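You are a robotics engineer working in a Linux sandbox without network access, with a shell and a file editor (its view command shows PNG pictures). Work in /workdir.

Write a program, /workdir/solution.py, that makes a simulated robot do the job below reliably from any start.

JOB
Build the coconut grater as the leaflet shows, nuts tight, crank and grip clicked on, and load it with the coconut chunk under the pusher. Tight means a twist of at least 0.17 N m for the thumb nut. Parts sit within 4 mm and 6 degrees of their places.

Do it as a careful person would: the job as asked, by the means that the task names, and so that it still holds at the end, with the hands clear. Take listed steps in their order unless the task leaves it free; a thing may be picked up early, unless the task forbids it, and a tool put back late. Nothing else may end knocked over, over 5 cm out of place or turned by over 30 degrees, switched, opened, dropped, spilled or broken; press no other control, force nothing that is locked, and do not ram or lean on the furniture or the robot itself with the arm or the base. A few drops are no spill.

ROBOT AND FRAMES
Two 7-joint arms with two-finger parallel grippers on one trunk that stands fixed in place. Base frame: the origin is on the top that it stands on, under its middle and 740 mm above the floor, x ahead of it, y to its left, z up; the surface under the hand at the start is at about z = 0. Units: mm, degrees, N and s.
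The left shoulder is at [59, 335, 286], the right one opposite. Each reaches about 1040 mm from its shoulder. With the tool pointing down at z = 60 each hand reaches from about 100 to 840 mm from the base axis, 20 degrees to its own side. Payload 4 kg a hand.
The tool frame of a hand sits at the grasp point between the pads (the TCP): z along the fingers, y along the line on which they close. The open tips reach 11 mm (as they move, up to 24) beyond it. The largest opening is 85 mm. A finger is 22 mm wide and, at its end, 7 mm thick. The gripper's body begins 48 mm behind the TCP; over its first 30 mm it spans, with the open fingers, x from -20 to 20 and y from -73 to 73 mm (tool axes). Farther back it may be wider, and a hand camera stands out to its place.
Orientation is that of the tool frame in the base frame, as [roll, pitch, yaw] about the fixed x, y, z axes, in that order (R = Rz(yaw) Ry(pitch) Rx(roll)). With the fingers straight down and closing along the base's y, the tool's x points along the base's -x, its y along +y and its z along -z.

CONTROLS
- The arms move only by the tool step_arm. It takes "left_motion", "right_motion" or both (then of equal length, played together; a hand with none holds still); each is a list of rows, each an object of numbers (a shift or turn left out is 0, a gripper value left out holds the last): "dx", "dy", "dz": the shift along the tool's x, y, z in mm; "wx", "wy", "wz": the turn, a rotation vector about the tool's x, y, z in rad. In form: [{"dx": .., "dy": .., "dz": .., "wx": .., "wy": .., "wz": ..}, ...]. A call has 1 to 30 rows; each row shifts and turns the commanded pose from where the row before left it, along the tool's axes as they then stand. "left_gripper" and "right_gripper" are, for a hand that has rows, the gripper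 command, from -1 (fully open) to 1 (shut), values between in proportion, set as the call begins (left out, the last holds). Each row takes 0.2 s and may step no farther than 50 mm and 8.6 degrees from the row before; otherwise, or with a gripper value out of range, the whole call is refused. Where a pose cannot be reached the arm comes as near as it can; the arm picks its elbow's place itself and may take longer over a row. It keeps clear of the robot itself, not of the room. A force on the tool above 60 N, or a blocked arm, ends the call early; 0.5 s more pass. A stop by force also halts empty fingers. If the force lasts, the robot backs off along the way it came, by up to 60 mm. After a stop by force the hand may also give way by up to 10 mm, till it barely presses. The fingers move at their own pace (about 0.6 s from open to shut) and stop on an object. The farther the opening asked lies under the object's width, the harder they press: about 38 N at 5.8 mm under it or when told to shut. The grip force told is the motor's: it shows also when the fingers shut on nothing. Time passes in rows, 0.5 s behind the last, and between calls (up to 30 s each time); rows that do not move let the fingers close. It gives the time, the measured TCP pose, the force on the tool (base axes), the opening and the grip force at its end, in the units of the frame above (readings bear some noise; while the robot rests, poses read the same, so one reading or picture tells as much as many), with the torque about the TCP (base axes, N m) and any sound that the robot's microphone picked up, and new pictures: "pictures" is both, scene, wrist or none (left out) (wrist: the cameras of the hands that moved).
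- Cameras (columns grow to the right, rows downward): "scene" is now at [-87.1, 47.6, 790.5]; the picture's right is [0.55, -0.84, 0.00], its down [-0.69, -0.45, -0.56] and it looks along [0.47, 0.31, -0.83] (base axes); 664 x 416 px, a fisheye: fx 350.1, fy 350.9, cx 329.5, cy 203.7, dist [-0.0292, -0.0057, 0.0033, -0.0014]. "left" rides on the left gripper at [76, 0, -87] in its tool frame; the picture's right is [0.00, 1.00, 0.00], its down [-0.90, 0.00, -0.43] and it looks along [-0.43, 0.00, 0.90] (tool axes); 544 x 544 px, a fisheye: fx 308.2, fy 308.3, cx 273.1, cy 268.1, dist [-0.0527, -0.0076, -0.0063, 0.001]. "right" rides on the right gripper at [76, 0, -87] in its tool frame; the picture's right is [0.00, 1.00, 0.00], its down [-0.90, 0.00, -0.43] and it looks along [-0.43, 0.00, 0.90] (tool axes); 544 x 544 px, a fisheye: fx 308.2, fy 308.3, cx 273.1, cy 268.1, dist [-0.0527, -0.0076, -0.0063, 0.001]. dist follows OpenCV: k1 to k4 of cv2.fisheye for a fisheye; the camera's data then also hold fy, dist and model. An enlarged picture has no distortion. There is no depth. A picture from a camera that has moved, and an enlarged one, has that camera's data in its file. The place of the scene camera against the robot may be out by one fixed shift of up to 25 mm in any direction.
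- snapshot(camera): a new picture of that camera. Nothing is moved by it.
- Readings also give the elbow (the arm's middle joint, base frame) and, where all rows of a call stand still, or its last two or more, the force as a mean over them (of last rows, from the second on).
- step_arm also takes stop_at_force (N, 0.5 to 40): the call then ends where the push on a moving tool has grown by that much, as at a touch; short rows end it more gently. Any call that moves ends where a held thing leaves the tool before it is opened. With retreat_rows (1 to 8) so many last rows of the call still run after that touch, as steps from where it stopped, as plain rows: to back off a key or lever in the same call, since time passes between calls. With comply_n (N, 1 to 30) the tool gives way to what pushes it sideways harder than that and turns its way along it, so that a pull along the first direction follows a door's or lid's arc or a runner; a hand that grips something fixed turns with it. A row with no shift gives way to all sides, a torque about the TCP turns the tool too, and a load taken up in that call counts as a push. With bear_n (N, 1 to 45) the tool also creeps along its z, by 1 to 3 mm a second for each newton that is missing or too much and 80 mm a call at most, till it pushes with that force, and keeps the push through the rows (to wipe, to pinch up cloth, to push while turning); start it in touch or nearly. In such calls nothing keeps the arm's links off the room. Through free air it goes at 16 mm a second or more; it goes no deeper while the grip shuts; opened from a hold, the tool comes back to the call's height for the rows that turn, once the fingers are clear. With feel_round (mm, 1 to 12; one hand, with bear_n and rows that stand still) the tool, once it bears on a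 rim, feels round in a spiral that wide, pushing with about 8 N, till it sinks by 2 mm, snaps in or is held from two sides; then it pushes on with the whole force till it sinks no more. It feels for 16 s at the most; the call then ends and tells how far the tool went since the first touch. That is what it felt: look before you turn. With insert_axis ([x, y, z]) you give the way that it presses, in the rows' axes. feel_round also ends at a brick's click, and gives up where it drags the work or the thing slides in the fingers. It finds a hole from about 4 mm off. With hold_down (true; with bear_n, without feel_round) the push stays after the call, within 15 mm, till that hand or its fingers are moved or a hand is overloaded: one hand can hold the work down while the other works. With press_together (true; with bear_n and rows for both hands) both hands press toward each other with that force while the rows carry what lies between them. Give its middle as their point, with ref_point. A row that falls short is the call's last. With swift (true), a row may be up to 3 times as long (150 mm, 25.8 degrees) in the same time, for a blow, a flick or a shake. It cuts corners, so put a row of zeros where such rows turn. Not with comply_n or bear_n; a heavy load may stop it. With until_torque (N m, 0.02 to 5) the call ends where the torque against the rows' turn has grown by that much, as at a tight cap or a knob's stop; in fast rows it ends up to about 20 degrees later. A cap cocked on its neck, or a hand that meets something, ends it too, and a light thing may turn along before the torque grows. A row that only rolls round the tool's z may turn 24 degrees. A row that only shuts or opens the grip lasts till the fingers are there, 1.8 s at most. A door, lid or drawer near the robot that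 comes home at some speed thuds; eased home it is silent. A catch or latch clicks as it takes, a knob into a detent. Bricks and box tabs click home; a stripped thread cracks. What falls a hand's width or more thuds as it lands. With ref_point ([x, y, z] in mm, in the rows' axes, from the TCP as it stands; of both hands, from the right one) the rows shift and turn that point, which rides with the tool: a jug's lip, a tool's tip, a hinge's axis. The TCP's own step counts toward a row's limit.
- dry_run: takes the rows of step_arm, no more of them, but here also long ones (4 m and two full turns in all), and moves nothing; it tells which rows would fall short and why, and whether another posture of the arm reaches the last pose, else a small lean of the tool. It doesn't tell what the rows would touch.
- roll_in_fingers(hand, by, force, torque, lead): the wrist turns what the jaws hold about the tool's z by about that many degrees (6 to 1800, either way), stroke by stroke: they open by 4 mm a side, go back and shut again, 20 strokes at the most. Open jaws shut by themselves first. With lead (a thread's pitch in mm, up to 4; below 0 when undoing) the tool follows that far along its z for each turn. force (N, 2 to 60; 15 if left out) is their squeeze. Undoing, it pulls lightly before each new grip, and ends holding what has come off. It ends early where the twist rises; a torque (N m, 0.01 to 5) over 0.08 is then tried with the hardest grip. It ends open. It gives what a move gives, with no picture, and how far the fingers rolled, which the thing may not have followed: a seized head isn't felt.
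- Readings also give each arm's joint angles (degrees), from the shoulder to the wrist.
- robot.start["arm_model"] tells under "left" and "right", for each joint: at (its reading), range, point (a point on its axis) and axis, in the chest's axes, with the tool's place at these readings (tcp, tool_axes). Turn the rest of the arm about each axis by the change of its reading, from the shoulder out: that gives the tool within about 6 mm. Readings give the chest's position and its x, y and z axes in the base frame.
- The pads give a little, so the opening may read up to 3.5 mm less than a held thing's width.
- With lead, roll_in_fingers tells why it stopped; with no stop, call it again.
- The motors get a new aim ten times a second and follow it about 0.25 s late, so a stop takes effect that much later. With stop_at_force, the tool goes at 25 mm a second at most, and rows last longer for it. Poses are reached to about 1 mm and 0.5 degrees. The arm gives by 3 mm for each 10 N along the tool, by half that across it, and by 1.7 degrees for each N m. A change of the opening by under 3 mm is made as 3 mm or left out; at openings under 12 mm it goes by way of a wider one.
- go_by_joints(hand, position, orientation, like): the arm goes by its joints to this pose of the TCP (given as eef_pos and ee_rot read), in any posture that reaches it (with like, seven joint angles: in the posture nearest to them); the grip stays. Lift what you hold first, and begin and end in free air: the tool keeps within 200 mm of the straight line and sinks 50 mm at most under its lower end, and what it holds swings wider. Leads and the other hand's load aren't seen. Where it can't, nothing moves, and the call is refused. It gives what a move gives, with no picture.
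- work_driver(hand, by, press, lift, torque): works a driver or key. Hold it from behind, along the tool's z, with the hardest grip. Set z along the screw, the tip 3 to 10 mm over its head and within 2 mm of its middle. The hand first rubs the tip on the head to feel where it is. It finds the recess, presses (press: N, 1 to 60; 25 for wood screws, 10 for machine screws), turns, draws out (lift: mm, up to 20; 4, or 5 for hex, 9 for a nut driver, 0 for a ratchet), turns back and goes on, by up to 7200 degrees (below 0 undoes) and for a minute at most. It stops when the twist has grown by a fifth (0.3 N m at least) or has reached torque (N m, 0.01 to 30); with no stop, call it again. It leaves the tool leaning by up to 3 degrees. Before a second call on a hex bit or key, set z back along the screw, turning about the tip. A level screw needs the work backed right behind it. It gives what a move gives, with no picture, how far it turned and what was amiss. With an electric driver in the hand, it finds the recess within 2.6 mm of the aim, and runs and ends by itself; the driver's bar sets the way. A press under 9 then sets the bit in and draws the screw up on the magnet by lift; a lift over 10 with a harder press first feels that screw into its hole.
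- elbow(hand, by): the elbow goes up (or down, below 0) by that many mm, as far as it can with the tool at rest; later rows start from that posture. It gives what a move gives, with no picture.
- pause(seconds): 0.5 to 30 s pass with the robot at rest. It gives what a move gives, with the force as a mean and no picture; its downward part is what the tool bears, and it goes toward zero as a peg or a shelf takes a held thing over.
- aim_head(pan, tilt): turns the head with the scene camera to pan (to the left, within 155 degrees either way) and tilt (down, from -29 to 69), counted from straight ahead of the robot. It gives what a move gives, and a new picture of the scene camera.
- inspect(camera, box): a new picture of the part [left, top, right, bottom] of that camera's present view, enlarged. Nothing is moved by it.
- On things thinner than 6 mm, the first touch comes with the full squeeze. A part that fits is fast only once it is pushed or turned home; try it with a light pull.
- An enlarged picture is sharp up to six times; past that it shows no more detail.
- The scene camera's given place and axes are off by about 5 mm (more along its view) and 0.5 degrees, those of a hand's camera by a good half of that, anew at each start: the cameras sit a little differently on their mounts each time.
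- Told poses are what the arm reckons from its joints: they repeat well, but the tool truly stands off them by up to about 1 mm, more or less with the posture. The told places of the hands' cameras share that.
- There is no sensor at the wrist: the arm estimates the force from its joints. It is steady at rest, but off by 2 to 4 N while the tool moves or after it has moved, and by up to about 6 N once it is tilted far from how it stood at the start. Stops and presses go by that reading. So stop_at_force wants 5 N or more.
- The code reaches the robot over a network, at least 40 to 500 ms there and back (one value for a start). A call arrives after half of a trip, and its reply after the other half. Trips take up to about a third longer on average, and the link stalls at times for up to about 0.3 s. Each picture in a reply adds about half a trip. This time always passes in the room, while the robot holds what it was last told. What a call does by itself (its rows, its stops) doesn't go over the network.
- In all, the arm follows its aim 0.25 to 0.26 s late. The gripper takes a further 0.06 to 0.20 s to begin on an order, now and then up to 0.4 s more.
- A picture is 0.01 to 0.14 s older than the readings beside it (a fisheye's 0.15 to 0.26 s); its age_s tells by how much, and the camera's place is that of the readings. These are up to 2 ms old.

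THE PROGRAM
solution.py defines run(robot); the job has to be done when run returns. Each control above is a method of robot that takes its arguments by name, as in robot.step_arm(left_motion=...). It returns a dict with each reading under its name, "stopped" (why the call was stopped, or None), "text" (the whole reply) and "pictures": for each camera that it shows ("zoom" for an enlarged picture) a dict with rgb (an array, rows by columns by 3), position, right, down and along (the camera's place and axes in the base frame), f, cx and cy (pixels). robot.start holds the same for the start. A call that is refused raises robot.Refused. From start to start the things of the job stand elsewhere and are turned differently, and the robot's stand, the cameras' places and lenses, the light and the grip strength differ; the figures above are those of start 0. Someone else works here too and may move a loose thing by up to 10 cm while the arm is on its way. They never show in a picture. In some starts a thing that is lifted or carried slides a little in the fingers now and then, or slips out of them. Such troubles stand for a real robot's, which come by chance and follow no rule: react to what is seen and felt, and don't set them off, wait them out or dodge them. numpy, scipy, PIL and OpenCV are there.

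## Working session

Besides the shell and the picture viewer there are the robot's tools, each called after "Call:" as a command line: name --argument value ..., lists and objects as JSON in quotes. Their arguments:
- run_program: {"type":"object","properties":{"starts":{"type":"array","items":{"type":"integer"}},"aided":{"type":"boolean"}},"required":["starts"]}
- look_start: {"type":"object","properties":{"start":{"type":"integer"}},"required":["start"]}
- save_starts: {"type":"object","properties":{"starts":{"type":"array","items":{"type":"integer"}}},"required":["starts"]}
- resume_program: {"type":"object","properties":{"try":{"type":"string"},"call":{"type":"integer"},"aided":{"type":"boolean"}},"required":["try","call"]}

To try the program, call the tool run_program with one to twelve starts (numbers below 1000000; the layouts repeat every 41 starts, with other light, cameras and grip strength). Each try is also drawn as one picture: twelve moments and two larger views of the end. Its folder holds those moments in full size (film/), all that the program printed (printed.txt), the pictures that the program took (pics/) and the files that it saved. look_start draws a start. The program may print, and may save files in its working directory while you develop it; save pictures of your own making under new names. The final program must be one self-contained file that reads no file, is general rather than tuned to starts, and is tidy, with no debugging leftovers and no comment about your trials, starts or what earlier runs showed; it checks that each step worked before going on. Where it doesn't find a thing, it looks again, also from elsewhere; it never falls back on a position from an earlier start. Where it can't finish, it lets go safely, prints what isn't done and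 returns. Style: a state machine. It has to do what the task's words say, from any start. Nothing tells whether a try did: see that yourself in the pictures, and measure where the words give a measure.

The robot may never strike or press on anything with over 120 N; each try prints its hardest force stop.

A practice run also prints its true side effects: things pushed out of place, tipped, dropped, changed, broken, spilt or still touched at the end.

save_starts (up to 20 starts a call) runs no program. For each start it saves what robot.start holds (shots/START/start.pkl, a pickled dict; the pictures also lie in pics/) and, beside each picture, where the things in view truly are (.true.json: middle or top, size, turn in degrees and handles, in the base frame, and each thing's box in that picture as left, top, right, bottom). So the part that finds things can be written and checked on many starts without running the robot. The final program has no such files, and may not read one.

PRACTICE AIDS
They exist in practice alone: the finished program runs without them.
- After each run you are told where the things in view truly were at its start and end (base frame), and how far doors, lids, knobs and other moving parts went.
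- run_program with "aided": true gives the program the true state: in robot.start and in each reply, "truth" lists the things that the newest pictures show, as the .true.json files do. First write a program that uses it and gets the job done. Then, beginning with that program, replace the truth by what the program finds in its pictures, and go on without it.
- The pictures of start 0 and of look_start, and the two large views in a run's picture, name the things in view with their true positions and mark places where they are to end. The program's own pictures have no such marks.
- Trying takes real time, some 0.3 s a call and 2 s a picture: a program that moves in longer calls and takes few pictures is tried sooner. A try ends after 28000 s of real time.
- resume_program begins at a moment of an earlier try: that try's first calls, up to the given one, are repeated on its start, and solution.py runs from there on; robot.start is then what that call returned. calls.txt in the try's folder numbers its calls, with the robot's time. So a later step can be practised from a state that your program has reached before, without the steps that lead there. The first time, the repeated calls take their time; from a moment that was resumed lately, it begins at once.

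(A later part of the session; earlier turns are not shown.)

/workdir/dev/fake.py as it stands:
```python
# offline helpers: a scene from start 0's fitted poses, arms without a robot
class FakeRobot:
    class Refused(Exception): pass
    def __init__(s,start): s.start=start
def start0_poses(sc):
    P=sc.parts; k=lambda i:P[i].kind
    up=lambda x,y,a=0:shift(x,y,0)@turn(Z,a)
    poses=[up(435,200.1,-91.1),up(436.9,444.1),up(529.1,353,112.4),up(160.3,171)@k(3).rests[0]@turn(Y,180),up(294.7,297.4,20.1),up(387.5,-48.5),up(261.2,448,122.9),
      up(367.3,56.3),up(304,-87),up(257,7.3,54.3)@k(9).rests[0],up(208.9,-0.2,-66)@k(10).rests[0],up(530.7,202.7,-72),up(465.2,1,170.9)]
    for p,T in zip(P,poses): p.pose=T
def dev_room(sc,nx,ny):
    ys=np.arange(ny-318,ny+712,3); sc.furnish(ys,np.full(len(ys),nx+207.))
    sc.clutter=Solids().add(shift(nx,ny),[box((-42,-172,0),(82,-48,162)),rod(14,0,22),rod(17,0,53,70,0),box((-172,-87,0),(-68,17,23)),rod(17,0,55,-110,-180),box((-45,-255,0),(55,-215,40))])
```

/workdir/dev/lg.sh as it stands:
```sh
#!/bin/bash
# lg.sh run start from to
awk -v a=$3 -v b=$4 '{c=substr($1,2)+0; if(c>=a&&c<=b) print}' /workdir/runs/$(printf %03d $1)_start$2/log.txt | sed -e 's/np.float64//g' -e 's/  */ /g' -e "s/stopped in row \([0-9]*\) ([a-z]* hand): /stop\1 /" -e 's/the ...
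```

```bash
cd /workdir && cat src/k_job.py
```

```text
# ----------------------------------------------------------------------------
# The job, as a state machine.
# ----------------------------------------------------------------------------

class State(Enum):
    START = auto()
    SURVEY = auto()
    SEARCH = auto()
    STUDY = auto()
    MAP = auto()
    CHOOSE = auto()
    APPROACH = auto()
    NUDGE = auto()
    GRASP = auto()
    SHIFT_BASE = auto()
    LIFT = auto()
    CARRY = auto()
    SET_DOWN = auto()
    STEADY = auto()
    ALIGN = auto()
    INSERT = auto()
    SCREW = auto()
    CLICK = auto()
    RELEASE = auto()
    VERIFY = auto()
    GO_TO_CRANK = auto()
    TURN_CRANK = auto()
    RECOVER = auto()
    FINISH = auto()
    DONE = auto()


class Job:
    MOST_MISHAPS = 30
    NUT_TORQUE = 0.24

    def __init__(self, robot):
        self.scene = Scene()
        self.body = Body(robot, self.scene)
        self.scout = Scout(self.body, self.scene)
        self.link, self.arms = self.body.link, self.body.arms
        self.part = self.plan = self.home = self.free_force = self.base_origin = self.base_goal = self.helper = None
        self.plans = []
        self.mishaps = self.turnings = 0

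    def run(self, state=State.START):
        while state is not State.DONE:
            try:
                state = getattr(self, state.name.lower())()
            except Exception as mishap:
                print(f'{state.name.lower()}: {mishap}')
                self.mishaps += 1
                excess = self.mishaps - self.MOST_MISHAPS
                state = State.RECOVER if excess < 4 else State.FINISH if excess < 7 else State.DONE
        left = [part.kind.label for part in self.scene.parts if not part.fitted]
        print('Not done: ' + ', '.join(left) if left else 'The grater is built and loaded.')

    @property
    def arm(self):
        return self.plan.arm

    # ----- What the states share -----

    def sight(self, view, part, guess, spread, laden=False):
        """Looks for a part near a guess, if laden with all that is fitted on it; tells how well it matches."""
        group, kind = (self.scene.group(part), self.scene.appearance(part)) if laden else ([part], part.kind)
        frame = guess if part.fitted and part.host else None
        found, score = locate([self.scene.screened(view, *group)], kind.shape, guess, spread, frame)
        if score > 0.55 * part.kind.par:
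            self.scene.move(part, found)
        return score / part.kind.par

    def sight_seated(self, view, part, slack=0.0):
        """Looks for a fitted part within its play on its seat; the crank may also stand at another angle."""
        spread = (*np.maximum(part.play[:5], slack), 0 if part.kind.turned else max(part.play[5], slack))
        if part.swings and not self.sight_swing(view, part):
            return 0.0
        return self.sight(view, part, part.target @ turn(Z, part.swung if part.swings else 0), spread, True)

    def sight_swing(self, view, crank):
        """Looks for the crank's handle at every angle that it may have; tells whether one of them stands out."""
        shape = self.scene.appearance(crank).shape.about(self.scene.grip.peg_middle, 38)
        view = self.scene.screened(view, *self.scene.group(crank))
        tried = [locate([view], shape, T, (0.8, 0.8, 1.2, 0, 0, 4), T, seeds=1) for T in crank.swing_range()]
        found, score = max(tried, key=lambda entry: entry[1])
        clear = score > max([0.45] + [other + 0.1 for T, other in tried if gap(T, found)[1] > 18])
        if clear:
            self.scene.move(crank, found)
        return clear

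    def sight_peg(self, arm, part):
        """Looks closely at the peg that the part goes onto, and sets the host by it; tells how well it matches."""
        host = part.host
        view = arm.look(apply(host.pose, part.peg_middle + part.peg * np.array([X, -X, Y, -Y, Z, -Z])))
        freedom = ((0.6, 0.6, 1.2, 0, 0, 2), host.pose) if host.swings else ((1.5, 1.5, 0.4, 0, 0, 0), None)
        found, score = locate([self.scene.screened(view, host)], host.kind.shape.about(part.peg_middle, part.peg), host.pose, *freedom)
        if score > 0.5:
            self.scene.move(host, found)
        return score

    def sight_hold(self, view):
        """Finds how the part lies in the fingers; tells whether that is still near enough to the grasp meant.

        A tip that would swing along the line of sight is taken to be where it was gripped, until it misses its hole.
        """
        part, arm = self.part, self.arm
        if not self.holding():
            raise Mishap(f'the {part.kind.label} has left the fingers')
        part.pose = arm.tool @ part.held
        view = self.scene.screened(view, part)
        pinch, shape, tip = arm.tool @ shift(0, 0, tip_reach(arm.width) - 8), part.kind.shape, part.kind.tip
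        end = apply(part.pose, tip[0] if tip else shape.middle)
        blind = bool(tip) and abs(unit(np.cross(pinch[:3, 1], end - pinch[:3, 3])) @ unit(end - view.eye)) > 0.91
        found, score = locate([view], shape, part.pose, (1.5, 0.7, 1, 1, 0.2 if blind else 2, 1), pinch)
        sag = np.cross(pinch[:3, 1], unit(np.cross(pinch[:3, 1], Z)))
        for slide, enough, gain in ((0 * Z, 0.85, 0.08), (18 * sag, 0.7, 0.2), (18 * pinch[:3, 2], 0.7, 0.2)):
            if score < enough * part.kind.par:
                slid, better = locate([view], shape, moved(part.pose, slide), (6, 0.7, 7, 1, 17, 1), pinch, seeds=6)
                found, score = (slid, better) if better > score + gain else (found, score)
        if tip:
            tipped, score = locate([view], shape.about(*tip), found, (0.15, 0.7, 0.15, 0.7, 0.2 if blind else 5, 0.7), pinch)
            found = tipped if score > 0.6 else found
        part.pose, part.held = found, inverse(arm.tool) @ found
        arm.load = cover(part.kind.solids, part.held)
        distance, angle = gap(pinch, found @ self.plan.grasp.tool @ inverse(arm.tool) @ pinch)
        return distance < 4.5 and angle < 9 and not (blind and part.misses)

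    def holding(self):
        return self.arm.width > max(self.plan.grasp.width - 4, 2) and self.arm.reading('grip_force') > 5

    def let_go(self, lean=np.zeros(3)):
        """Opens the fingers where they are, or leaning by so much on the part, and draws them back."""
        arm, tool = self.arm, moved(self.arm.tool, lean)
        arm.follow(paced(arm.aim, tool, 4) + [tool])
        arm.set_jaws(self.plan.grasp.opening)
        self.part.held, arm.load, arm.way_out = None, np.zeros((0, 4)), [tool @ LOOK]
        arm.glide(tool @ shift(0, 0, -30), stride=10)
        arm.glide(tool @ LOOK)
        arm.way_out = []

    def let_go_of_chute(self):
        if self.helper:
            arm, grasp, self.helper = self.helper.arm, self.helper.grasp, None
            tool = self.scene.hood.ideal @ grasp.tool
            if gap(arm.tool, tool)[0] < 15:
                arm.follow(paced(arm.aim, tool, 4) + [tool])
            arm.set_jaws(grasp.opening)
            arm.back_out()

    def push_on(self, most):
        """Pushes the part one step harder, giving way to the sides and rocking it so that it cannot jam.

        Tells whether the push is still under the most, and the part's seat has not given way.
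        """
        part, arm, way = self.part, self.arm, self.part.inward
        force = arm.force - self.free_force
        push = -force @ way
        if push > most or (arm.tool - self.home)[:3, 3] @ way > 13:
            return False
        sideways = force + push * way
        sideways *= 0.2 * max(1 - 3 / max(np.linalg.norm(sideways), 1), 0)
        aim = pose(arm.aim[:3, 3] + 2.5 * way + sideways, (self.home @ inverse(arm.tool) @ arm.aim)[:3, :3])
        pivot, sway = part.held @ shift(0, 0, part.travel / 2), np.radians(np.clip(push / 8, 0, 3))
        rocks = [aim @ pivot @ from_twist(sway * np.array([0, 0, 0, c, 0.5 * s, 1.5 * s])) @ inverse(pivot)
                 for c, s, _ in map(level, range(0, 361, 45))]
        return not arm.follow([aim] + (rocks if push > 10 else []) + [aim] * 3)

    def lead_round(self):
        """Leads the crank's handle round to where it hangs, and on by as much as a stiff crank lags behind."""
        arm, crank, offsets = self.arm, self.scene.grip.host, handle_arc(self.scene.grip)
        arc = [moved(arm.aim, offset - offsets[0]) for offset in offsets]
        rows = [T for A, B in zip(arc, arc[1:]) for T in paced(A, B, 4.5)]
        if not arm.follow(rows + rows[-1:], stop_at_force=35) and self.holding():
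            onward = unit(offsets[-1] - offsets[-2])
            beyond = moved(arm.aim, onward * np.clip(-arm.force @ onward - 1.5, 0, 10))
            arm.follow(paced(arm.aim, beyond, 3) + [beyond])
            self.scene.move(crank, crank.pose @ turn(Z, -crank.swung))

    def lose(self, part):
        part.lost, part.trace, self.scout.sightings = True, part.middle, []

    def fail(self, what):
        self.part.failures.append((self.arm.side, self.plan.grasp))
        raise Mishap(f'the {self.part.kind.label} {what}')

    # ----- Finding the parts -----

    def start(self):
        """Parks the arms, finds how their cameras sit, and from them the table's edges."""
        ys = [arm.tool[1, 3] for arm in self.arms]
        self.scene.furnish(np.linspace(min(-425, ys[1] - 90), max(442, ys[0] + 90), 6), np.full(6, 490.0))
        if not self.body.park_both():
            raise Mishap('the arms find no way to their rests')
        for arm in self.arms:
            if arm.width < OPEN - 2:
                arm.set_jaws(OPEN)
            if not arm.calibrate():
                print(f'the {arm.side} camera is used as told')
        self.scene.furnish(*table_edges([self.scout.overview(arm) for arm in self.arms]))
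        return State.SURVEY

    def survey(self):
        """Looks over the whole table for the parts, and for how high everything else stands."""
        overviews = [self.scout.look_over(target, 470, Z) for target in self.scene.lookouts]
        if sum(overview is not None for overview in overviews) < 5:
            raise Mishap('the table cannot be looked over')
        self.scene.heights = heights([overview for overview in overviews if overview], self.scene.area)
        self.scout.assign()
        return State.CHOOSE

    def search(self):
        """Looks for a missing part: where it was last, on the plate, then all over the table, from above and aslant."""
        scene, scout = self.scene, self.scout
        part = next(part for part in scene.parts if part.lost)
        slants = [Z, apply(turn(X, 30), Z), apply(turn(X, -30), Z)]
        places, first = scene.lookouts, []
        if part.trace is not None:
            last = np.append(part.trace[:2], 20)
            places = sorted(places, key=lambda place: np.linalg.norm(place - last))
            first = [partial(scout.look_over, last, 420, slant, True) for slant in slants[:2]]
        looks = [partial(scout.look_over, place, 430, slant, part.trace is not None or slant is not Z)
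                 for slant in slants for place in places]
        if first and scene.base.known:
            sides = [partial(scout.look_over_plate, scene.base.pose[:3, :3] @ (0.3, side, 1.4)) for side in (-1, 1)]
            looks = sides + looks if np.linalg.norm(last - scene.base.middle) < 230 else looks + sides
            if part is scene.due and np.linalg.norm((apply(part.target, part.kind.shape.middle) - last)[:2]) < 45:
                first.insert(1, partial(scout.look_at_seat, part))
        for look in first + looks:
            if scout.assign() or not part.lost:
                return State.CHOOSE
            look()
        return State.CHOOSE if scout.assign() else State.FINISH

    def study(self):
        doubtful = [part for part in self.scene.parts if part.doubtful]
        part = min(doubtful, key=lambda p: min(np.linalg.norm(arm.tool[:3, 3] - p.middle) + 200 * arm.resting for arm in self.arms))
        genuine = self.scout.study(part)
        part.doubtful, part.rivals = False, []
        if not genuine:
            self.scene.decoys.append(Sighting(part.kind, part.pose))
            part.lost = True
            self.scene.sort_clutter()
            raise Mishap(f'what was taken for the {part.kind.label} is something else')
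        return State.CHOOSE

    def map(self):
        self.scene.due.mapped = True
        self.scout.map_round(self.scene.due)
        return State.CHOOSE

    # ----- Fetching -----

    def errands(self):
        """The parts that might be moved next, each with the plans for it, the most pressing first."""
        scene, due = self.scene, self.scene.due

        def fetch(parts):
            return ((part, Planner(scene, part, self.arms).fetch_plans()) for part in parts)

        if due is scene.parts[1] and not scene.base.checked:
            self.base_origin = self.base_origin if scene.base.moves else scene.base.pose
            self.base_goal = better_base(scene, self.arms, self.base_origin) if scene.base.moves < 2 else None
            scene.base.checked = True
        if self.base_goal is not None:
            yield from fetch(in_the_way(scene, self.base_goal) + [scene.base])
            self.base_goal = None
        yield from fetch(p for p in scene.parts if not (p.fitted or p is due or p.checked) and cornered(scene, p, self.arms))
        if not due.unreached:
            yield from fetch([due])
            yield from fetch(blockers(scene, due, self.arms))
        yield due, Planner(scene, due, self.arms).rescue_plans()
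        if due.mapped:
            yield from fetch([due] * due.unreached + [p for p in neighbours(scene, due) if not p.moves])

    def choose(self):
        if any(part.doubtful for part in self.scene.parts):
            return State.STUDY
        if any(part.lost for part in self.scene.parts):
            return State.SEARCH
        grip = self.scene.grip
        askew, tries = (4, 4) if grip.fitted else (10, 2)
        if grip.host.fitted and abs(grip.host.swung) > askew and self.turnings < tries:
            return State.GO_TO_CRANK
        for part, self.plans in self.errands() if self.scene.due else ():
            if self.plans:
                self.part = part
                return State.APPROACH
        return State.MAP if self.scene.due and not self.scene.due.mapped else State.FINISH

    def approach(self):
        for self.plan in self.plans:
            if self.body.reach(self.arm, self.plan.first):
                self.part.unreached = False
                return State.NUDGE if self.plan.grasp is SHUT else State.GRASP
            self.part.failures.append((self.arm.side, self.plan.grasp))
        self.part.unreached = not self.part.unreached
        raise Mishap(f'there is no way to the {self.part.kind.label}')

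    def nudge(self):
        """Pushes a cornered part a short way out with the fingers shut."""
        part, arm = self.part, self.arm
        _, start, end, _ = self.plan.path
        part.moves += 1
        self.lose(part)
        arm.set_jaws(0)
< truncated lines 306-313 >
...t()
        return State.CHOOSE

    def grasp(self):
        """Closes in on the part in two steps, looking before each, and grips it."""
        part, arm, grasp = self.part, self.arm, self.plan.grasp
        arm.set_jaws(grasp.opening)
        arm.way_out = [arm.tool]
        for slack, least in ((4, 0.66), (1.2, 0.55)):
            if self.sight(arm.look(part.corners()), part, part.pose, on_table(part.kind, part.pose, slack, 1.3 * slack)) < least:
                self.lose(part)
                self.fail('is not where it was')
            tool = part.pose @ self.plan.turned @ grasp.tool
            if slack > 2:
                arm.glide(tool @ shift(0, 0, -45))
        if arm.feel(tool, 10) and gap(arm.tool, tool)[0] > 2:
            self.lose(part)
            self.fail('or something beside it met the fingers')
        arm.set_jaws(grasp.width - 3 if part.kind.delicate else 0)
        if not self.holding():
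            arm.follow([arm.aim] * 2)
        if not self.holding() or arm.width > grasp.width + (4 if grasp.fitting else 10):
            self.lose(part)
            self.fail('is not between the fingers')
        if part is self.scene.base:
            return State.SHIFT_BASE
        arm.way_out = [moved(arm.aim, (self.plan.path[2] - self.plan.path[1])[:3, 3])]
        part.pose = part.pose @ self.plan.turned
        part.held = inverse(arm.tool) @ part.pose
        arm.load = cover(part.kind.solids, part.held)
        return State.LIFT

    def shift_base(self):
        """Slides the base a little, to where there is room for the crank."""
        base, arm = self.part, self.arm
        goal = self.base_goal @ inverse(base.pose) @ arm.aim
        arm.follow(paced(arm.aim, moved(arm.aim, 3 * Z), 2) + paced(moved(arm.aim, 3 * Z), moved(goal, 3 * Z), 4) + [goal] * 2)
        self.scene.move(base, self.base_goal)
        self.base_goal, base.doubtful = None, True
        base.moves += 1
        self.let_go()
        self.sight(arm.look(base.corners()), base, base.pose, (14, 14, 0, 0, 0, 8))
        for part in self.scene.parts:
            part.checked = False
        return State.CHOOSE

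    def lift(self):
        top = self.arm.way_out[0]
        self.arm.glide(between(self.arm.aim, top, [0.2])[0], stride=8)
        self.arm.glide(top)
        self.arm.way_out = []
        return State.CARRY

    def carry(self):
        """Takes the part over its seat, or over a free spot if it has to be gripped anew."""
        part, arm, grasp = self.part, self.arm, self.plan.grasp
        firm = self.sight_hold(arm.look(part.corners(arm.tool @ part.held)))
        fitting = grasp.fitting and firm and part.misses < 4 and self.scene.base.known and self.mishaps < self.MOST_MISHAPS
        for plan in Planner(self.scene, part, self.arms).carry_plans(arm, replace(grasp, tool=inverse(part.held), fitting=fitting)):
            if self.body.reach(arm, plan.first):
                self.plan = replace(plan, grasp=grasp)
                return State.SET_DOWN if plan.spot is not None else State.STEADY if plan.helper else State.ALIGN
        part.misses += 2
        self.fail('cannot be carried on')

    def set_down(self):
        part, arm = self.part, self.arm
        before = part.held
        self.sight_hold(arm.look(part.corners(arm.tool @ part.held)))
        if gap(before, part.held)[1] > 8:
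            return State.CARRY
        spot = self.plan.spot @ self.plan.turned
        tool = spot @ inverse(part.held)
        arm.way_out = [arm.tool]
        arm.glide(moved(tool, 25 * Z))
        arm.feel(moved(tool, -2 * Z), 7, 3.5)
        part.pose, part.checked, part.misses = spot, False, 0
        part.moves += 1
        self.let_go()
        if self.sight(arm.look(part.corners()), part, spot, on_table(part.kind, spot, 6, 10)) < 0.66:
            self.lose(part)
        return State.CHOOSE if self.mishaps < self.MOST_MISHAPS and part.moves < 10 else State.FINISH

    # ----- Fitting -----

    def steady(self):
        """The other hand grips the chute, which squares the grater's head, and bears down on it."""
        arm = self.plan.helper.arm
        plan = next((plan for plan in self.steadyings(arm) if self.body.travel(arm, plan.first)), None)
        if plan is None:
            self.part.misses += 1
            self.fail('leaves the other hand no way to the chute')
        arm.set_jaws(plan.grasp.opening)
        self.sight_base(arm)
        tool = self.scene.hood.ideal @ plan.grasp.tool
        self.helper, arm.way_out = plan, [arm.tool]
        arm.glide(tool @ shift(0, 0, -45))
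        if arm.feel(tool, 10) and gap(arm.tool, tool)[0] > 4:
            raise Mishap('the fingers met the chute')
        arm.set_jaws(0)
        if abs(arm.width - plan.grasp.width) > 4:
            raise Mishap('the chute is not between the fingers')
        arm.follow([moved(tool, -depth * Z) for depth in (2, 4, 6, 8, 8)])
        return State.TURN_CRANK if self.part.fitted else State.ALIGN

    def steadyings(self, arm):
        """The plan for the other hand, then others that also keep clear of the working arm."""
        yield self.plan.helper
        beside = arm_solids(self.arm, self.plan.first, self.plan.last)
        yield from (plan for plan in steady_plans(self.scene, self.part, arm)
                    if room_in(arm, np.array([plan.first, plan.last]), beside)[0].min() > 15)

    def sight_base(self, arm):
        """Checks that the grater stands where it did, and follows it if it has slid; tells how well it matches."""
        base = self.scene.base
        view = arm.look(base.corners())
        merit = self.sight(view, base, base.pose, base.play)
        if merit < 0.55 and self.sight(view, base, base.pose, (12, 12, 0, 0, 0, 6), True) > 0.55:
            merit = self.sight(view, base, base.pose, base.play)
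        return merit

    def align(self):
        """Finds how the part lies in the fingers and, from there or from close by, where its seat is."""
        part, arm, host, other = self.part, self.arm, self.part.host, self.body.other(self.arm)
        held, target, hover = part.held, part.target, arm.aim
        if not self.sight_hold(arm.look(part.corners(arm.tool @ held))) or gap(held, part.held)[1] > 5:
            self.let_go_of_chute()
            return State.CARRY
        merits = [1.0 if self.helper else self.sight_base(arm)]
        if part.peg:
            arm.way_out = [hover]
            arm.glide(peek(arm, part, self.scene.around() + self.scene.built() + arm_solids(other, other.joints)))
            part.pose = arm.tool @ part.held
        view = arm.look(np.concatenate([host.extent(), part.corners(part.target)]))
        merits += [self.sight_seated(view, p) for p in host.lineage[1:]]
        merits.append(self.sight(view, host, host.pose, (0.7, 0.7, 0.3, 0.3, 0.3, 0 if host.kind.turned else 0.7)))
        if part.peg:
            self.sight_peg(arm, part)
            arm.glide(hover)
        if max(merits) < 0.55:
            self.lose(self.scene.base)
            raise Mishap('the grater is not where it was')
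        if gap(target, part.target)[0] > 15:
            raise Mishap(f'the {host.kind.label} has moved')
        return State.INSERT

    def insert(self):
        """Feels the part into its seat; after two misses it aims a little aside, first along the line of sight."""
        part, arm, way, base = self.part, self.arm, self.part.inward, self.scene.base
        across = unit(np.cross(way, part.target[:3, 3] - (arm.tool @ arm.camera)[:3, 3]))
        along = np.cross(across, way)
        aside = 1.4 * np.array([0 * way, 0 * way, along, -along, across, -across])[part.tries % 6]
        turned = self.plan.turned @ turn(Z, STROKE if part.fastening == 'screws' else 0)

        def path():
            self.home = moved(part.target @ turned @ inverse(part.held), aside)
            return fit_path(part, self.home)[:3]

        hover, before, end = path()
        arm.way_out = [hover]
        arm.glide(before)
        arm.way_out = [before, hover]
        if part.host is base:
            stood, part.pose = base.pose, arm.tool @ part.held
            if self.sight_base(arm) < 0.45 or gap(stood, base.pose)[0] > 8:
                raise Mishap('the base has moved')
            _, before, end = path()
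        self.link.heard, self.free_force = '', arm.force
        near, beyond = moved(end, -3 * way), moved(end, (0 if part.fastening == 'drops' else 4) * way)
        rows = paced(arm.aim, before, 3) + paced(before, near, 2.5 if part.fastening == 'screws' else 3.5) + paced(near, beyond, 1.2)
        arm.follow(rows, stop_at_force=8)
        short = (end - arm.tool)[:3, 3] @ way
        if not self.holding() or short > {'screws': 8, 'clicks': 6}.get(part.fastening, 5):
            part.misses, part.tries = part.misses + 1, part.tries + 1
            self.fail(f'stopped {short:.0f} mm short of its seat')
        if part.fastening == 'rests' and short > 0:
            arm.follow(paced(arm.aim, moved(arm.aim, (short + 0.5) * way), 1.5))
        return {'screws': State.SCREW, 'clicks': State.CLICK}.get(part.fastening, State.RELEASE)

    def screw(self):
        """Runs the nut down in light strokes that slip when it is snug, then tightens it to a measured twist."""
        part, arm, opening = self.part, self.arm, self.plan.grasp.width + 8
        height = (self.home - arm.tool)[:3, 3] @ part.inward
        square = moved(part.target @ self.plan.turned @ self.plan.grasp.tool, -part.inward * (height - 1.5))

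        def at(*shares):
            return [square @ turn(Z, STROKE * share) for share in shares]

        arm.follow(paced(arm.aim, *at(-1), 2) + at(-1, -2 / 3, -1 / 3, 0, 1 / 3, 2 / 3, 1))
        for strokes in (43, 8, 8, 16):
            for _ in range(strokes):
                arm.follow(between(arm.aim, *at(-1), (0, 1 / 3, 2 / 3, 1)), opening)
                arm.follow(at(-1, -1 / 3, 1 / 3, 1), self.plan.grasp.width - 2.5)
            arm.follow(at(1, 1 / 3, -1 / 3, -1, -1), opening)
            reply = self.link.call('roll_in_fingers', hand=arm.side, by=1.7 * STROKE, torque=self.NUT_TORQUE, lead=1)
            arm.aim = arm.tool
            tight = 'rose to the torque' in reply['text']
            if tight:
                break
        arm.glide(*at(0))
        if not tight:
            self.let_go()
            part.pose = moved(part.target, -part.inward * height)
            self.fail('does not get tight')
        return State.RELEASE

    def click(self):
        """Pushes harder step by step until the part snaps on; the grip then leads the crank to where it hangs."""
        part, arm = self.part, self.arm
        for _ in range(22):
            if 'snap' in self.link.heard or not self.push_on(46):
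                break
        arm.follow(paced(arm.aim, self.home, 4) + [self.home] * 2)
        if 'snap' not in self.link.heard and not arm.feel(moved(self.home, -9 * part.inward), 8, 2):
            part.misses += 2
            self.fail('does not click on')
        if part.host.swings and 1.5 < abs(part.host.swung) < 15:
            self.lead_round()
        return State.RELEASE

    def release(self):
        part = self.part
        part.pose = part.target @ (self.plan.turned if part.swings else np.eye(4))
        self.let_go(part.inward * (2 if part.fastening == 'slides' else 0))
        part.fitted = True
        self.let_go_of_chute()
        return State.VERIFY

    def seated(self, view):
        """Tells whether the picture shows the part on its seat."""
        part = self.part
        for p in part.host.lineage[1:]:
            self.sight_seated(view, p)
        return self.sight_seated(view, part, 1.5) > 0.6 and gap(part.pose, part.target)[0] < part.slack

    def verify(self):
        """Looks whether the part is on its seat: from where the hand is, then from above, then aslant."""
        part, arm = self.part, self.arm
        rise = 8 if part.fastening == 'drops' else 1.5
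        for slant in (None, Z, *(part.host.pose[:3, :3] @ unit((1, side, rise)) for side in (1, -1))):
            arm = arm if slant is None else self.body.see(part.middle, 290, [slant])
            if arm and self.seated(arm.look(np.concatenate([part.extent(), part.host.extent()]))):
                return State.CHOOSE
        part.fitted = False
        self.lose(part)
        self.fail('is not on its seat')

    def go_to_crank(self):
        self.part = self.scene.grip.host
        self.turnings += 1
        for self.plan in Planner(self.scene, self.part, self.arms).swing_plans():
            if self.body.reach(self.arm, self.plan.first):
                return State.STEADY
        return State.CHOOSE

    def turn_crank(self):
        """Takes the crank by its handle and leads it round till it hangs."""
        grip, crank, arm, grasp = self.scene.grip, self.part, self.arm, self.plan.grasp
        swung = crank.swung
        arm.set_jaws(grasp.opening)
        if self.seated(arm.look(np.concatenate([crank.extent(), crank.host.extent()]))) and abs(crank.swung - swung) < 10:
            tool = pose(grip.target[:3, 3], grip.ideal[:3, :3]) @ self.plan.turned @ grasp.tool
            arm.way_out = [arm.tool]
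            arm.glide(tool @ shift(0, 0, -40))
            arm.feel(tool, 10)
            arm.set_jaws(grasp.width - 4)
            if self.holding():
                self.lead_round()
            self.let_go()
            self.seated(arm.look(np.concatenate([crank.extent(), crank.host.extent()])))
        self.let_go_of_chute()
        return State.CHOOSE

    # ----- Mishaps, and the end -----

    def recover(self):
        """Gets the hands clear, and goes on with what is still held or else with a fresh look."""
        part = self.part
        for arm in self.arms:
            arm.aim = arm.tool
        if self.scene.heights is None:
            return State.START if self.mishaps < 3 else State.FINISH
        if part and part.held is not None and not self.holding():
            part.pose = moved(self.arm.tool @ part.held, -(self.arm.tool[2, 3] - 20) * Z)
            part.held, self.arm.load = None, np.zeros((0, 4))
            self.lose(part)
        if self.plan:
            if part.held is None:
                self.arm.set_jaws(self.plan.grasp.opening)
            if not self.arm.back_out() and part.held is not None:
                self.part.pose = self.arm.tool @ part.held
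                self.let_go()
            self.let_go_of_chute()
        if part and part.held is not None:
            return State.CARRY
        return State.CHOOSE if self.mishaps < self.MOST_MISHAPS else State.FINISH

    def finish(self):
        """Lowers what is still held till it touches down, lets go of everything and parks the arms."""
        self.let_go_of_chute()
        if self.part and self.part.held is not None:
            self.arm.feel(moved(self.arm.tool, -self.arm.tool[2, 3] * Z), 7)
            self.let_go()
        self.body.park_both()
        return State.DONE


def run(robot):
    Job(robot).run()
```

```bash
cd /workdir && cat src/j_body.py; ls runs/056_start83 | tail -40
```

```text
# ----------------------------------------------------------------------------
# The two arms moving about, and looking for the parts.
# ----------------------------------------------------------------------------

class Body:
    def __init__(self, robot, scene):
        self.link, self.scene = Link(robot), scene
        self.arms = [Arm(self.link, side) for side in ('left', 'right')]

    def other(self, arm):
        return self.arms[arm is self.arms[0]]

    def travel(self, arm, joints):
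        """Takes the arm to a posture, if there is a way; after a refusal in other legs, and farther from the other arm."""
        other = self.other(arm)
        for attempt in range(3):
            if np.abs(arm.joints - joints).max() < 0.01:
                return True
            solids = self.scene.around() + self.scene.built() + arm_solids(other, other.joints, margin=35 * attempt)
            way = route(arm, arm.joints, joints, solids)
            if way is None and self.edge_away(arm, solids):
                way = route(arm, arm.joints, joints, solids)
            if way is None:
                return False
            if all(arm.go(posture, attempt) for posture in way):
                return True
            if other.resting and np.array_equal(arm.balked, joints) and joints is not arm.rest:
                arm.shunned.append(arm.tool_at(joints))
                return False
        return False

    def edge_away(self, arm, solids):
        """Moves a hemmed-in hand a short straight way to where it has more room; tells whether it did."""
        ends = steps_off(arm.tool, 70)
        here = room_toward(arm, arm.tool[None], solids)[0]
        room = np.where(room_toward(arm, ends, solids) > min(here, 5) - 1, room_toward(arm, ends, solids, 0.8), -np.inf)
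        if not room.max() > here + 5:
            return False
        arm.feel(ends[room.argmax()], 15)
        return True

    def park(self, arm):
        return arm.resting or self.travel(arm, arm.rest)

    def park_both(self):
        return all([self.park(arm) for arm in self.arms + self.arms[:1]][1:])

    def reach(self, arm, joints):
        """Parks the other arm and takes this one to a posture, by way of its own rest if need be."""
        if arm.shuns(arm.tool_at(joints)) or not (self.park(self.other(arm)) or self.park_both()):
            return False
        if self.travel(arm, joints):
            return True
        return not (arm.resting or arm.shuns(arm.tool_at(joints))) and self.park(arm) and self.travel(arm, joints)

    def see(self, target, distance, slants):
        """Brings a hand's camera to where it sees a point from about one of the slants; gives that arm."""
        solids, choices = self.scene.around() + self.scene.built(), []
        for arm in self.arms:
            other = self.other(arm)
            tools, prices = vantages(arm, target, distance, slants)
            prices = prices + crowding(room_for(np.stack([tools, tools], 1), arm.spheres(), solids) - 5, 20)
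            found = postures(arm, tools[:, None], prices, solids + arm_solids(other, other.rest), 200)
            totals = found.price + effort(arm.joints[None], found.first)[0] + (0 if other.resting else 1)
            choices += [(totals[k], arm, found.first[k]) for k in np.argsort(totals)[:3]]
        return next((arm for _, arm, joints in sorted(choices, key=lambda c: c[0]) if self.reach(arm, joints)), None)


class Scout:
    """Finds the parts on the table."""

    FAIR, SURE = 0.66, 0.92

    def __init__(self, body, scene):
        self.body, self.scene = body, scene
        self.sightings = []

    def overview(self, arm):
        other = self.body.other(arm)
        return Overview(arm.look_wide(), (STAND + arm_solids(other, other.joints)).hulls())

    def look_over(self, target, distance, slant, all_rests=False):
        """Looks for the missing parts round a point, enlarging each thing that is not yet known."""
        scene = self.scene
        arm = self.body.see(target, distance, [slant])
        if arm is None:
            return None
        overview, tried = self.overview(arm), []
        kinds = dict.fromkeys(scene.appearance(part) for part in scene.parts if part.lost)
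        wanted = [(kind, rest) for kind in kinds for rest in kind.rests[:None if all_rests else kind.usual]]
        for _ in range(20):
            known = [part.corners() for part in scene.parts if part.known] + \
                    [apply(s.pose, s.kind.shape.corners) for s in self.sightings if s.merit > self.SURE]
            blob = next((b for b in overview.blobs(scene.area, known) if np.linalg.norm(b.mean(0) - target) < 0.57 * distance
                         and all(np.linalg.norm(b.mean(0) - middle) > 6 for middle in tried)), None)
            if blob is None:
                break
            tried.append(blob.mean(0))
            self.examine(arm, blob, wanted)
        return overview

    def look_over_plate(self, slant):
        """Looks whether a missing part has fallen on the base's plate."""
        scene = self.scene
        arm = self.body.see(scene.base.middle, 340, [slant])
        if arm is None:
            return
        view = arm.look(scene.base.corners())
        known = [apply(part.pose, piece.vertices) for part in scene.parts[1:] if part.known
                 for piece in part.kind.shape.pieces if len(piece.vertices)]
        wanted = [(part.kind, rest) for part in scene.parts if part.lost for rest in part.kind.rests]
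        for blob in plate_blobs(view, scene.base.pose, known):
            self.examine(arm, blob, wanted)

    def examine(self, arm, blob, wanted):
        view = arm.look(np.concatenate([blob + 14 * level(angle) for angle in range(0, 360, 90)]))
        sighting = recognise(view, blob, wanted)
        if sighting and self.scene.base.known:
            sighting = self.bettered(self.scene.screened(view, about=sighting.middle), sighting)
        if sighting and sighting.merit > self.FAIR:
            self.sightings.append(sighting)

    def bettered(self, view, sighting, part=None):
        """A poor sighting, put right if its part leans on the grater or on another part."""
        if not 0.3 < sighting.merit < self.SURE:
            return sighting
        supports = self.scene.solids(lambda p: p.known and p is not part)
        tried = [prop_up(view, replace(sighting, pose=T), supports) for T in (sighting.pose, *sighting.rivals[:2])]
        return max([sighting] + tried, key=lambda s: s.merit)

    def look_at_seat(self, part):
        """Looks whether a missing part has stayed on its seat or on the way there; tells whether it has."""
        kind, seat = part.kind, part.target
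        poses = [moved(seat, -part.inward * back) for back in np.arange(0, min(part.travel, 30) + 3, 6)]
        if abs(part.inward @ seat[:3, 2]) < 0.5:
            poses += [seat @ shift(0, 0, along) for along in (-24, -16, -8, 8, 16, 24)]
        for slant in (Z, *(part.host.pose[:3, :3] @ unit((0.5, side, 1.3)) for side in (1, -1))):
            arm = self.body.see(apply(seat, kind.shape.middle), 290, [slant])
            if arm is None:
                continue
            view = arm.look(np.concatenate([part.corners(T) for T in poses]))
            view = self.scene.screened(view, about=seat[:3, 3])
            T, score = max((locate([view], kind.shape, T, (1.5, 1.5, 2, 3, 3, 0 if kind.turned else 3), T) for T in poses),
                           key=lambda result: result[1])
            if merit_of(view, kind, T, score) > 0.8:
                home = gap(T, seat)[0] < part.slack and angle_between(T[:3, 2], seat[:3, 2]) < 5
                part.pose, part.lost, part.fitted = T, False, home and part.fastening in ('rests', 'drops', 'slides')
                return True
        return False

    def map_round(self, part):
        """Looks from all sides, low down, how much room the clutter really leaves round a part."""
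        scene, overviews = self.scene, []
        for way in range(0, 360, 45):
            arm = self.body.see(part.middle + 20 * Z, 400, [apply(turn(level(way), 45), Z)])
            if arm and all(np.linalg.norm((arm.tool @ arm.camera)[:3, 3] - o.view.eye) > 90 for o in overviews):
                overviews.append(self.overview(arm))
        near = np.linalg.norm(GRID[::3, ::3] - part.middle, axis=2) < 220
        scene.heights = np.where(near, np.minimum(scene.heights, ceilings(overviews, scene.area)), scene.heights)
        scene.sort_clutter(part.middle)

    def assign(self):
        """Takes the best sightings for the missing parts; tells whether there was any.

        A part that has fallen may lie against the grater, or where it has knocked another part away.
        """
        scene, found = self.scene, False
        for sighting in sorted(self.sightings, key=lambda s: 0.3 * s.propped - s.merit):
            part = next((p for p in scene.parts if p.lost and p.kind.label == sighting.kind.label), None)
            if part is None:
                continue
            decoys = [decoy for decoy in scene.decoys if decoy.kind is part.kind and sighting.clashes(decoy)]
            ousted = [p for p in scene.parts if p.known and sighting.clashes(p)]
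            fallen = part.trace is not None and all(p.kind is not part.kind for p in ousted)
            if (fallen or not ousted) and (sighting.merit > self.SURE or not decoys + ousted):
                for p in ousted:
                    if not p.fitted and np.linalg.norm(sighting.middle - part.trace) > 8:
                        p.lost, p.trace = True, p.middle
                self.sightings.remove(sighting)
                scene.decoys = [decoy for decoy in scene.decoys if decoy not in decoys]
                part.rivals, part.propped = sighting.rivals, sighting.propped
                part.doubtful = bool(sighting.merit < self.SURE or part.rivals or part.propped or part.kind.twin or part is scene.base)
                scene.move(part, sighting.pose)
                part.lost = part.checked = part.mapped = False
                found = True
        if found:
            scene.sort_clutter()
        return found

    def study(self, part):
        """Looks closely, and aslant, whether a part is what it was taken for and which way round it lies."""
        kind, poses = self.scene.appearance(part), [part.pose, *part.rivals]
        slants = [apply(turn(level(a), 38 if part.rivals else 25), Z) for a in range(0, 360, 90)]
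        if kind.twin:
            slants = unit(kind.twin[1]) @ part.pose[:3, :3].T
        merit, votes, views = 0.0, 0.0, []

        def refined(T):
            found, score = locate([view], kind.shape, T, on_table(kind, T, 4, 5))
            sighting = Sighting(kind, found if score > 0.6 * kind.par else T, merit_of(view, kind, found, score))
            return sighting if part.trace is None or part is self.scene.base else self.bettered(view, sighting, part)

        for _ in range(3 if kind.twin else 2):
            arm = self.body.see(part.middle, 250 + 0.8 * kind.shape.radius, slants)
            if arm is None:
                return True
            view = arm.look(np.concatenate([apply(T, kind.shape.corners) for T in poses]))
            view = self.scene.screened(view, *self.scene.group(part))
            pair = [max(map(refined, poses), key=lambda sighting: sighting.merit)]
            if kind.twin:
                pair.append(refined(pair[0].pose @ kind.twin[0]))
            votes += preference(view, kind, pair[0].pose, pair[1].pose) if kind.twin else 100
            merit, poses = max(merit, *(sighting.merit for sighting in pair)), [pair[0].pose]
            part.propped |= pair[0].propped
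            views.append(view)
            if merit > 0.85 and abs(votes) > 20 and len(views) > part.propped:
                break
            slants = [s for s in slants if angle_between(s, view.eye - part.middle) > 30] or slants
        found = pair[0 if votes > 0 else 1].pose
        self.scene.move(part, locate(views, kind.shape, found, (2, 2, 3, 4, 4, 4))[0] if part.propped else found)
        return merit > 0.75


state_0586_CLICK.pkl
state_0593_RELEASE.pkl
state_0600_VERIFY.pkl
state_0601_CHOOSE.pkl
state_0607_GRASP.pkl
state_0615_CARRY.pkl
state_0620_STEADY.pkl
state_0628_ALIGN.pkl
state_0633_INSERT.pkl
state_0635_CLICK.pkl
state_0641_RELEASE.pkl
state_0648_VERIFY.pkl
state_0649_CHOOSE.pkl
state_0653_GRASP.pkl
state_0661_CARRY.pkl
state_0664_ALIGN.pkl
state_0667_INSERT.pkl
state_0669_RELEASE.pkl
state_0673_VERIFY.pkl
state_0674_CHOOSE.pkl
state_0679_GRASP.pkl
state_0687_CARRY.pkl
state_0688_RECOVER.pkl
state_0689_CHOOSE.pkl
state_0689_SEARCH.pkl
state_0693_CHOOSE.pkl
state_0693_STUDY.pkl
state_0695_CHOOSE.pkl
state_0698_GRASP.pkl
state_0706_CARRY.pkl
state_0709_RECOVER.pkl
state_0710_CHOOSE.pkl
state_0710_SEARCH.pkl
state_0726_CHOOSE.pkl
state_0726_STUDY.pkl
state_0730_RECOVER.pkl
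state_0731_CHOOSE.pkl
state_0731_SEARCH.pkl
state_0870_FINISH.pkl
state_0872_DONE.pkl
```

```bash
cd /workdir && ls -t dev/*.py | head -8 && cat dev/states.py && cat $(ls -t dev/t*.py | head -1) && dev/lg.sh 056 83 680 872 200 | cut -c1-220 | head -70
```

```text
dev/t76.py
dev/e29.py
dev/hook.py
dev/t75.py
dev/t74.py
dev/e30.py
dev/t73.py
dev/meas.py
exec(open('/workdir/dev/load.py').read()); exec(open('/workdir/dev/fake.py').read())
import zlib,io,re
_h=open('/workdir/dev/hook.py').read()
DEV={}
exec(_h[_h.index('def fixed(job)'):_h.index('def wrap_states')])
_jobs={}
def job_at(fn):
    d=os.path.dirname(fn)
    if d not in _jobs: _jobs[d]=Job(FakeRobot(pickle.load(open(d+'/first.pkl','rb'))))
    job=_jobs[d]; load_state(job,open(fn,'rb').read()); job.link.readings.update(DEV['readings']); return job
_maps={}
def zmap(d):
    if d not in _maps:
        cs=[int(l.split()[0]) for l in open(d+'/calls.txt') if 'inspect' in l and 'refused' not in l.lower()]
        ps=sorted(glob.glob(d+'/pics/*_zoom.json'),key=lambda f:int(os.path.basename(f).split('_')[0]))
        _maps[d]=dict(zip(cs[len(cs)-len(ps):],ps))
    return _maps[d]
def zoom(d,call,arm):
    f=zmap(d)[call]; j=json.load(open(f)); j['rgb']=np.array(Image.open(f[:-4]+'png').convert('RGB'))
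    v=View(j,arm.mount); v.screens=apply(v.told@inverse(arm.camera),arm.screens()); return v
def zooms(d,lo,hi): return [c for c in range(lo,hi+1) if c in zmap(d)]
def call_of(fn): return int(os.path.basename(fn).split('_')[1])
exec(open('/workdir/dev/load.py').read())
# rear edge of the table, from the survey's wide pictures
ims=[]
G=np.stack(np.meshgrid(np.arange(200,-200,-2.),np.arange(700,-600,-2.),[0.0],indexing='ij'),-1)[:,:,0]
for d in ['056_start83','056_start89','056_start90','056_start93']:
    fs=[f for f in sorted(glob.glob(f'/workdir/runs/{d}/pics/*t.json'),key=lambda f:int(os.path.basename(f).split('_')[0])) if not f.split('/')[-1].startswith('000')][:10]
    acc=[]
    for f in fs:
        j=json.load(open(f)); j['rgb']=np.array(Image.open(f[:-4]+'png').convert('RGB')); v=View(j)
        p=v.project(G).astype(np.float32); im=cv2.remap(v.rgb,p,None,cv2.INTER_LINEAR).astype(float); im[im.max(2)<70]=np.nan; acc.append(im)
    im=np.nan_to_num(np.nanmedian(acc,0)).astype(np.uint8)
    for x in (0,-50,-100): im[(200-x)//2,::6]=(0,0,255)
    ims.append(im)
Image.fromarray(np.vstack([np.hstack(ims[:2]),np.hstack(ims[2:])])).save('/workdir/pics/a.jpg')awk: fatal: cannot open file `/workdir/runs/046_start83/log.txt' for reading: No such file or directory
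```

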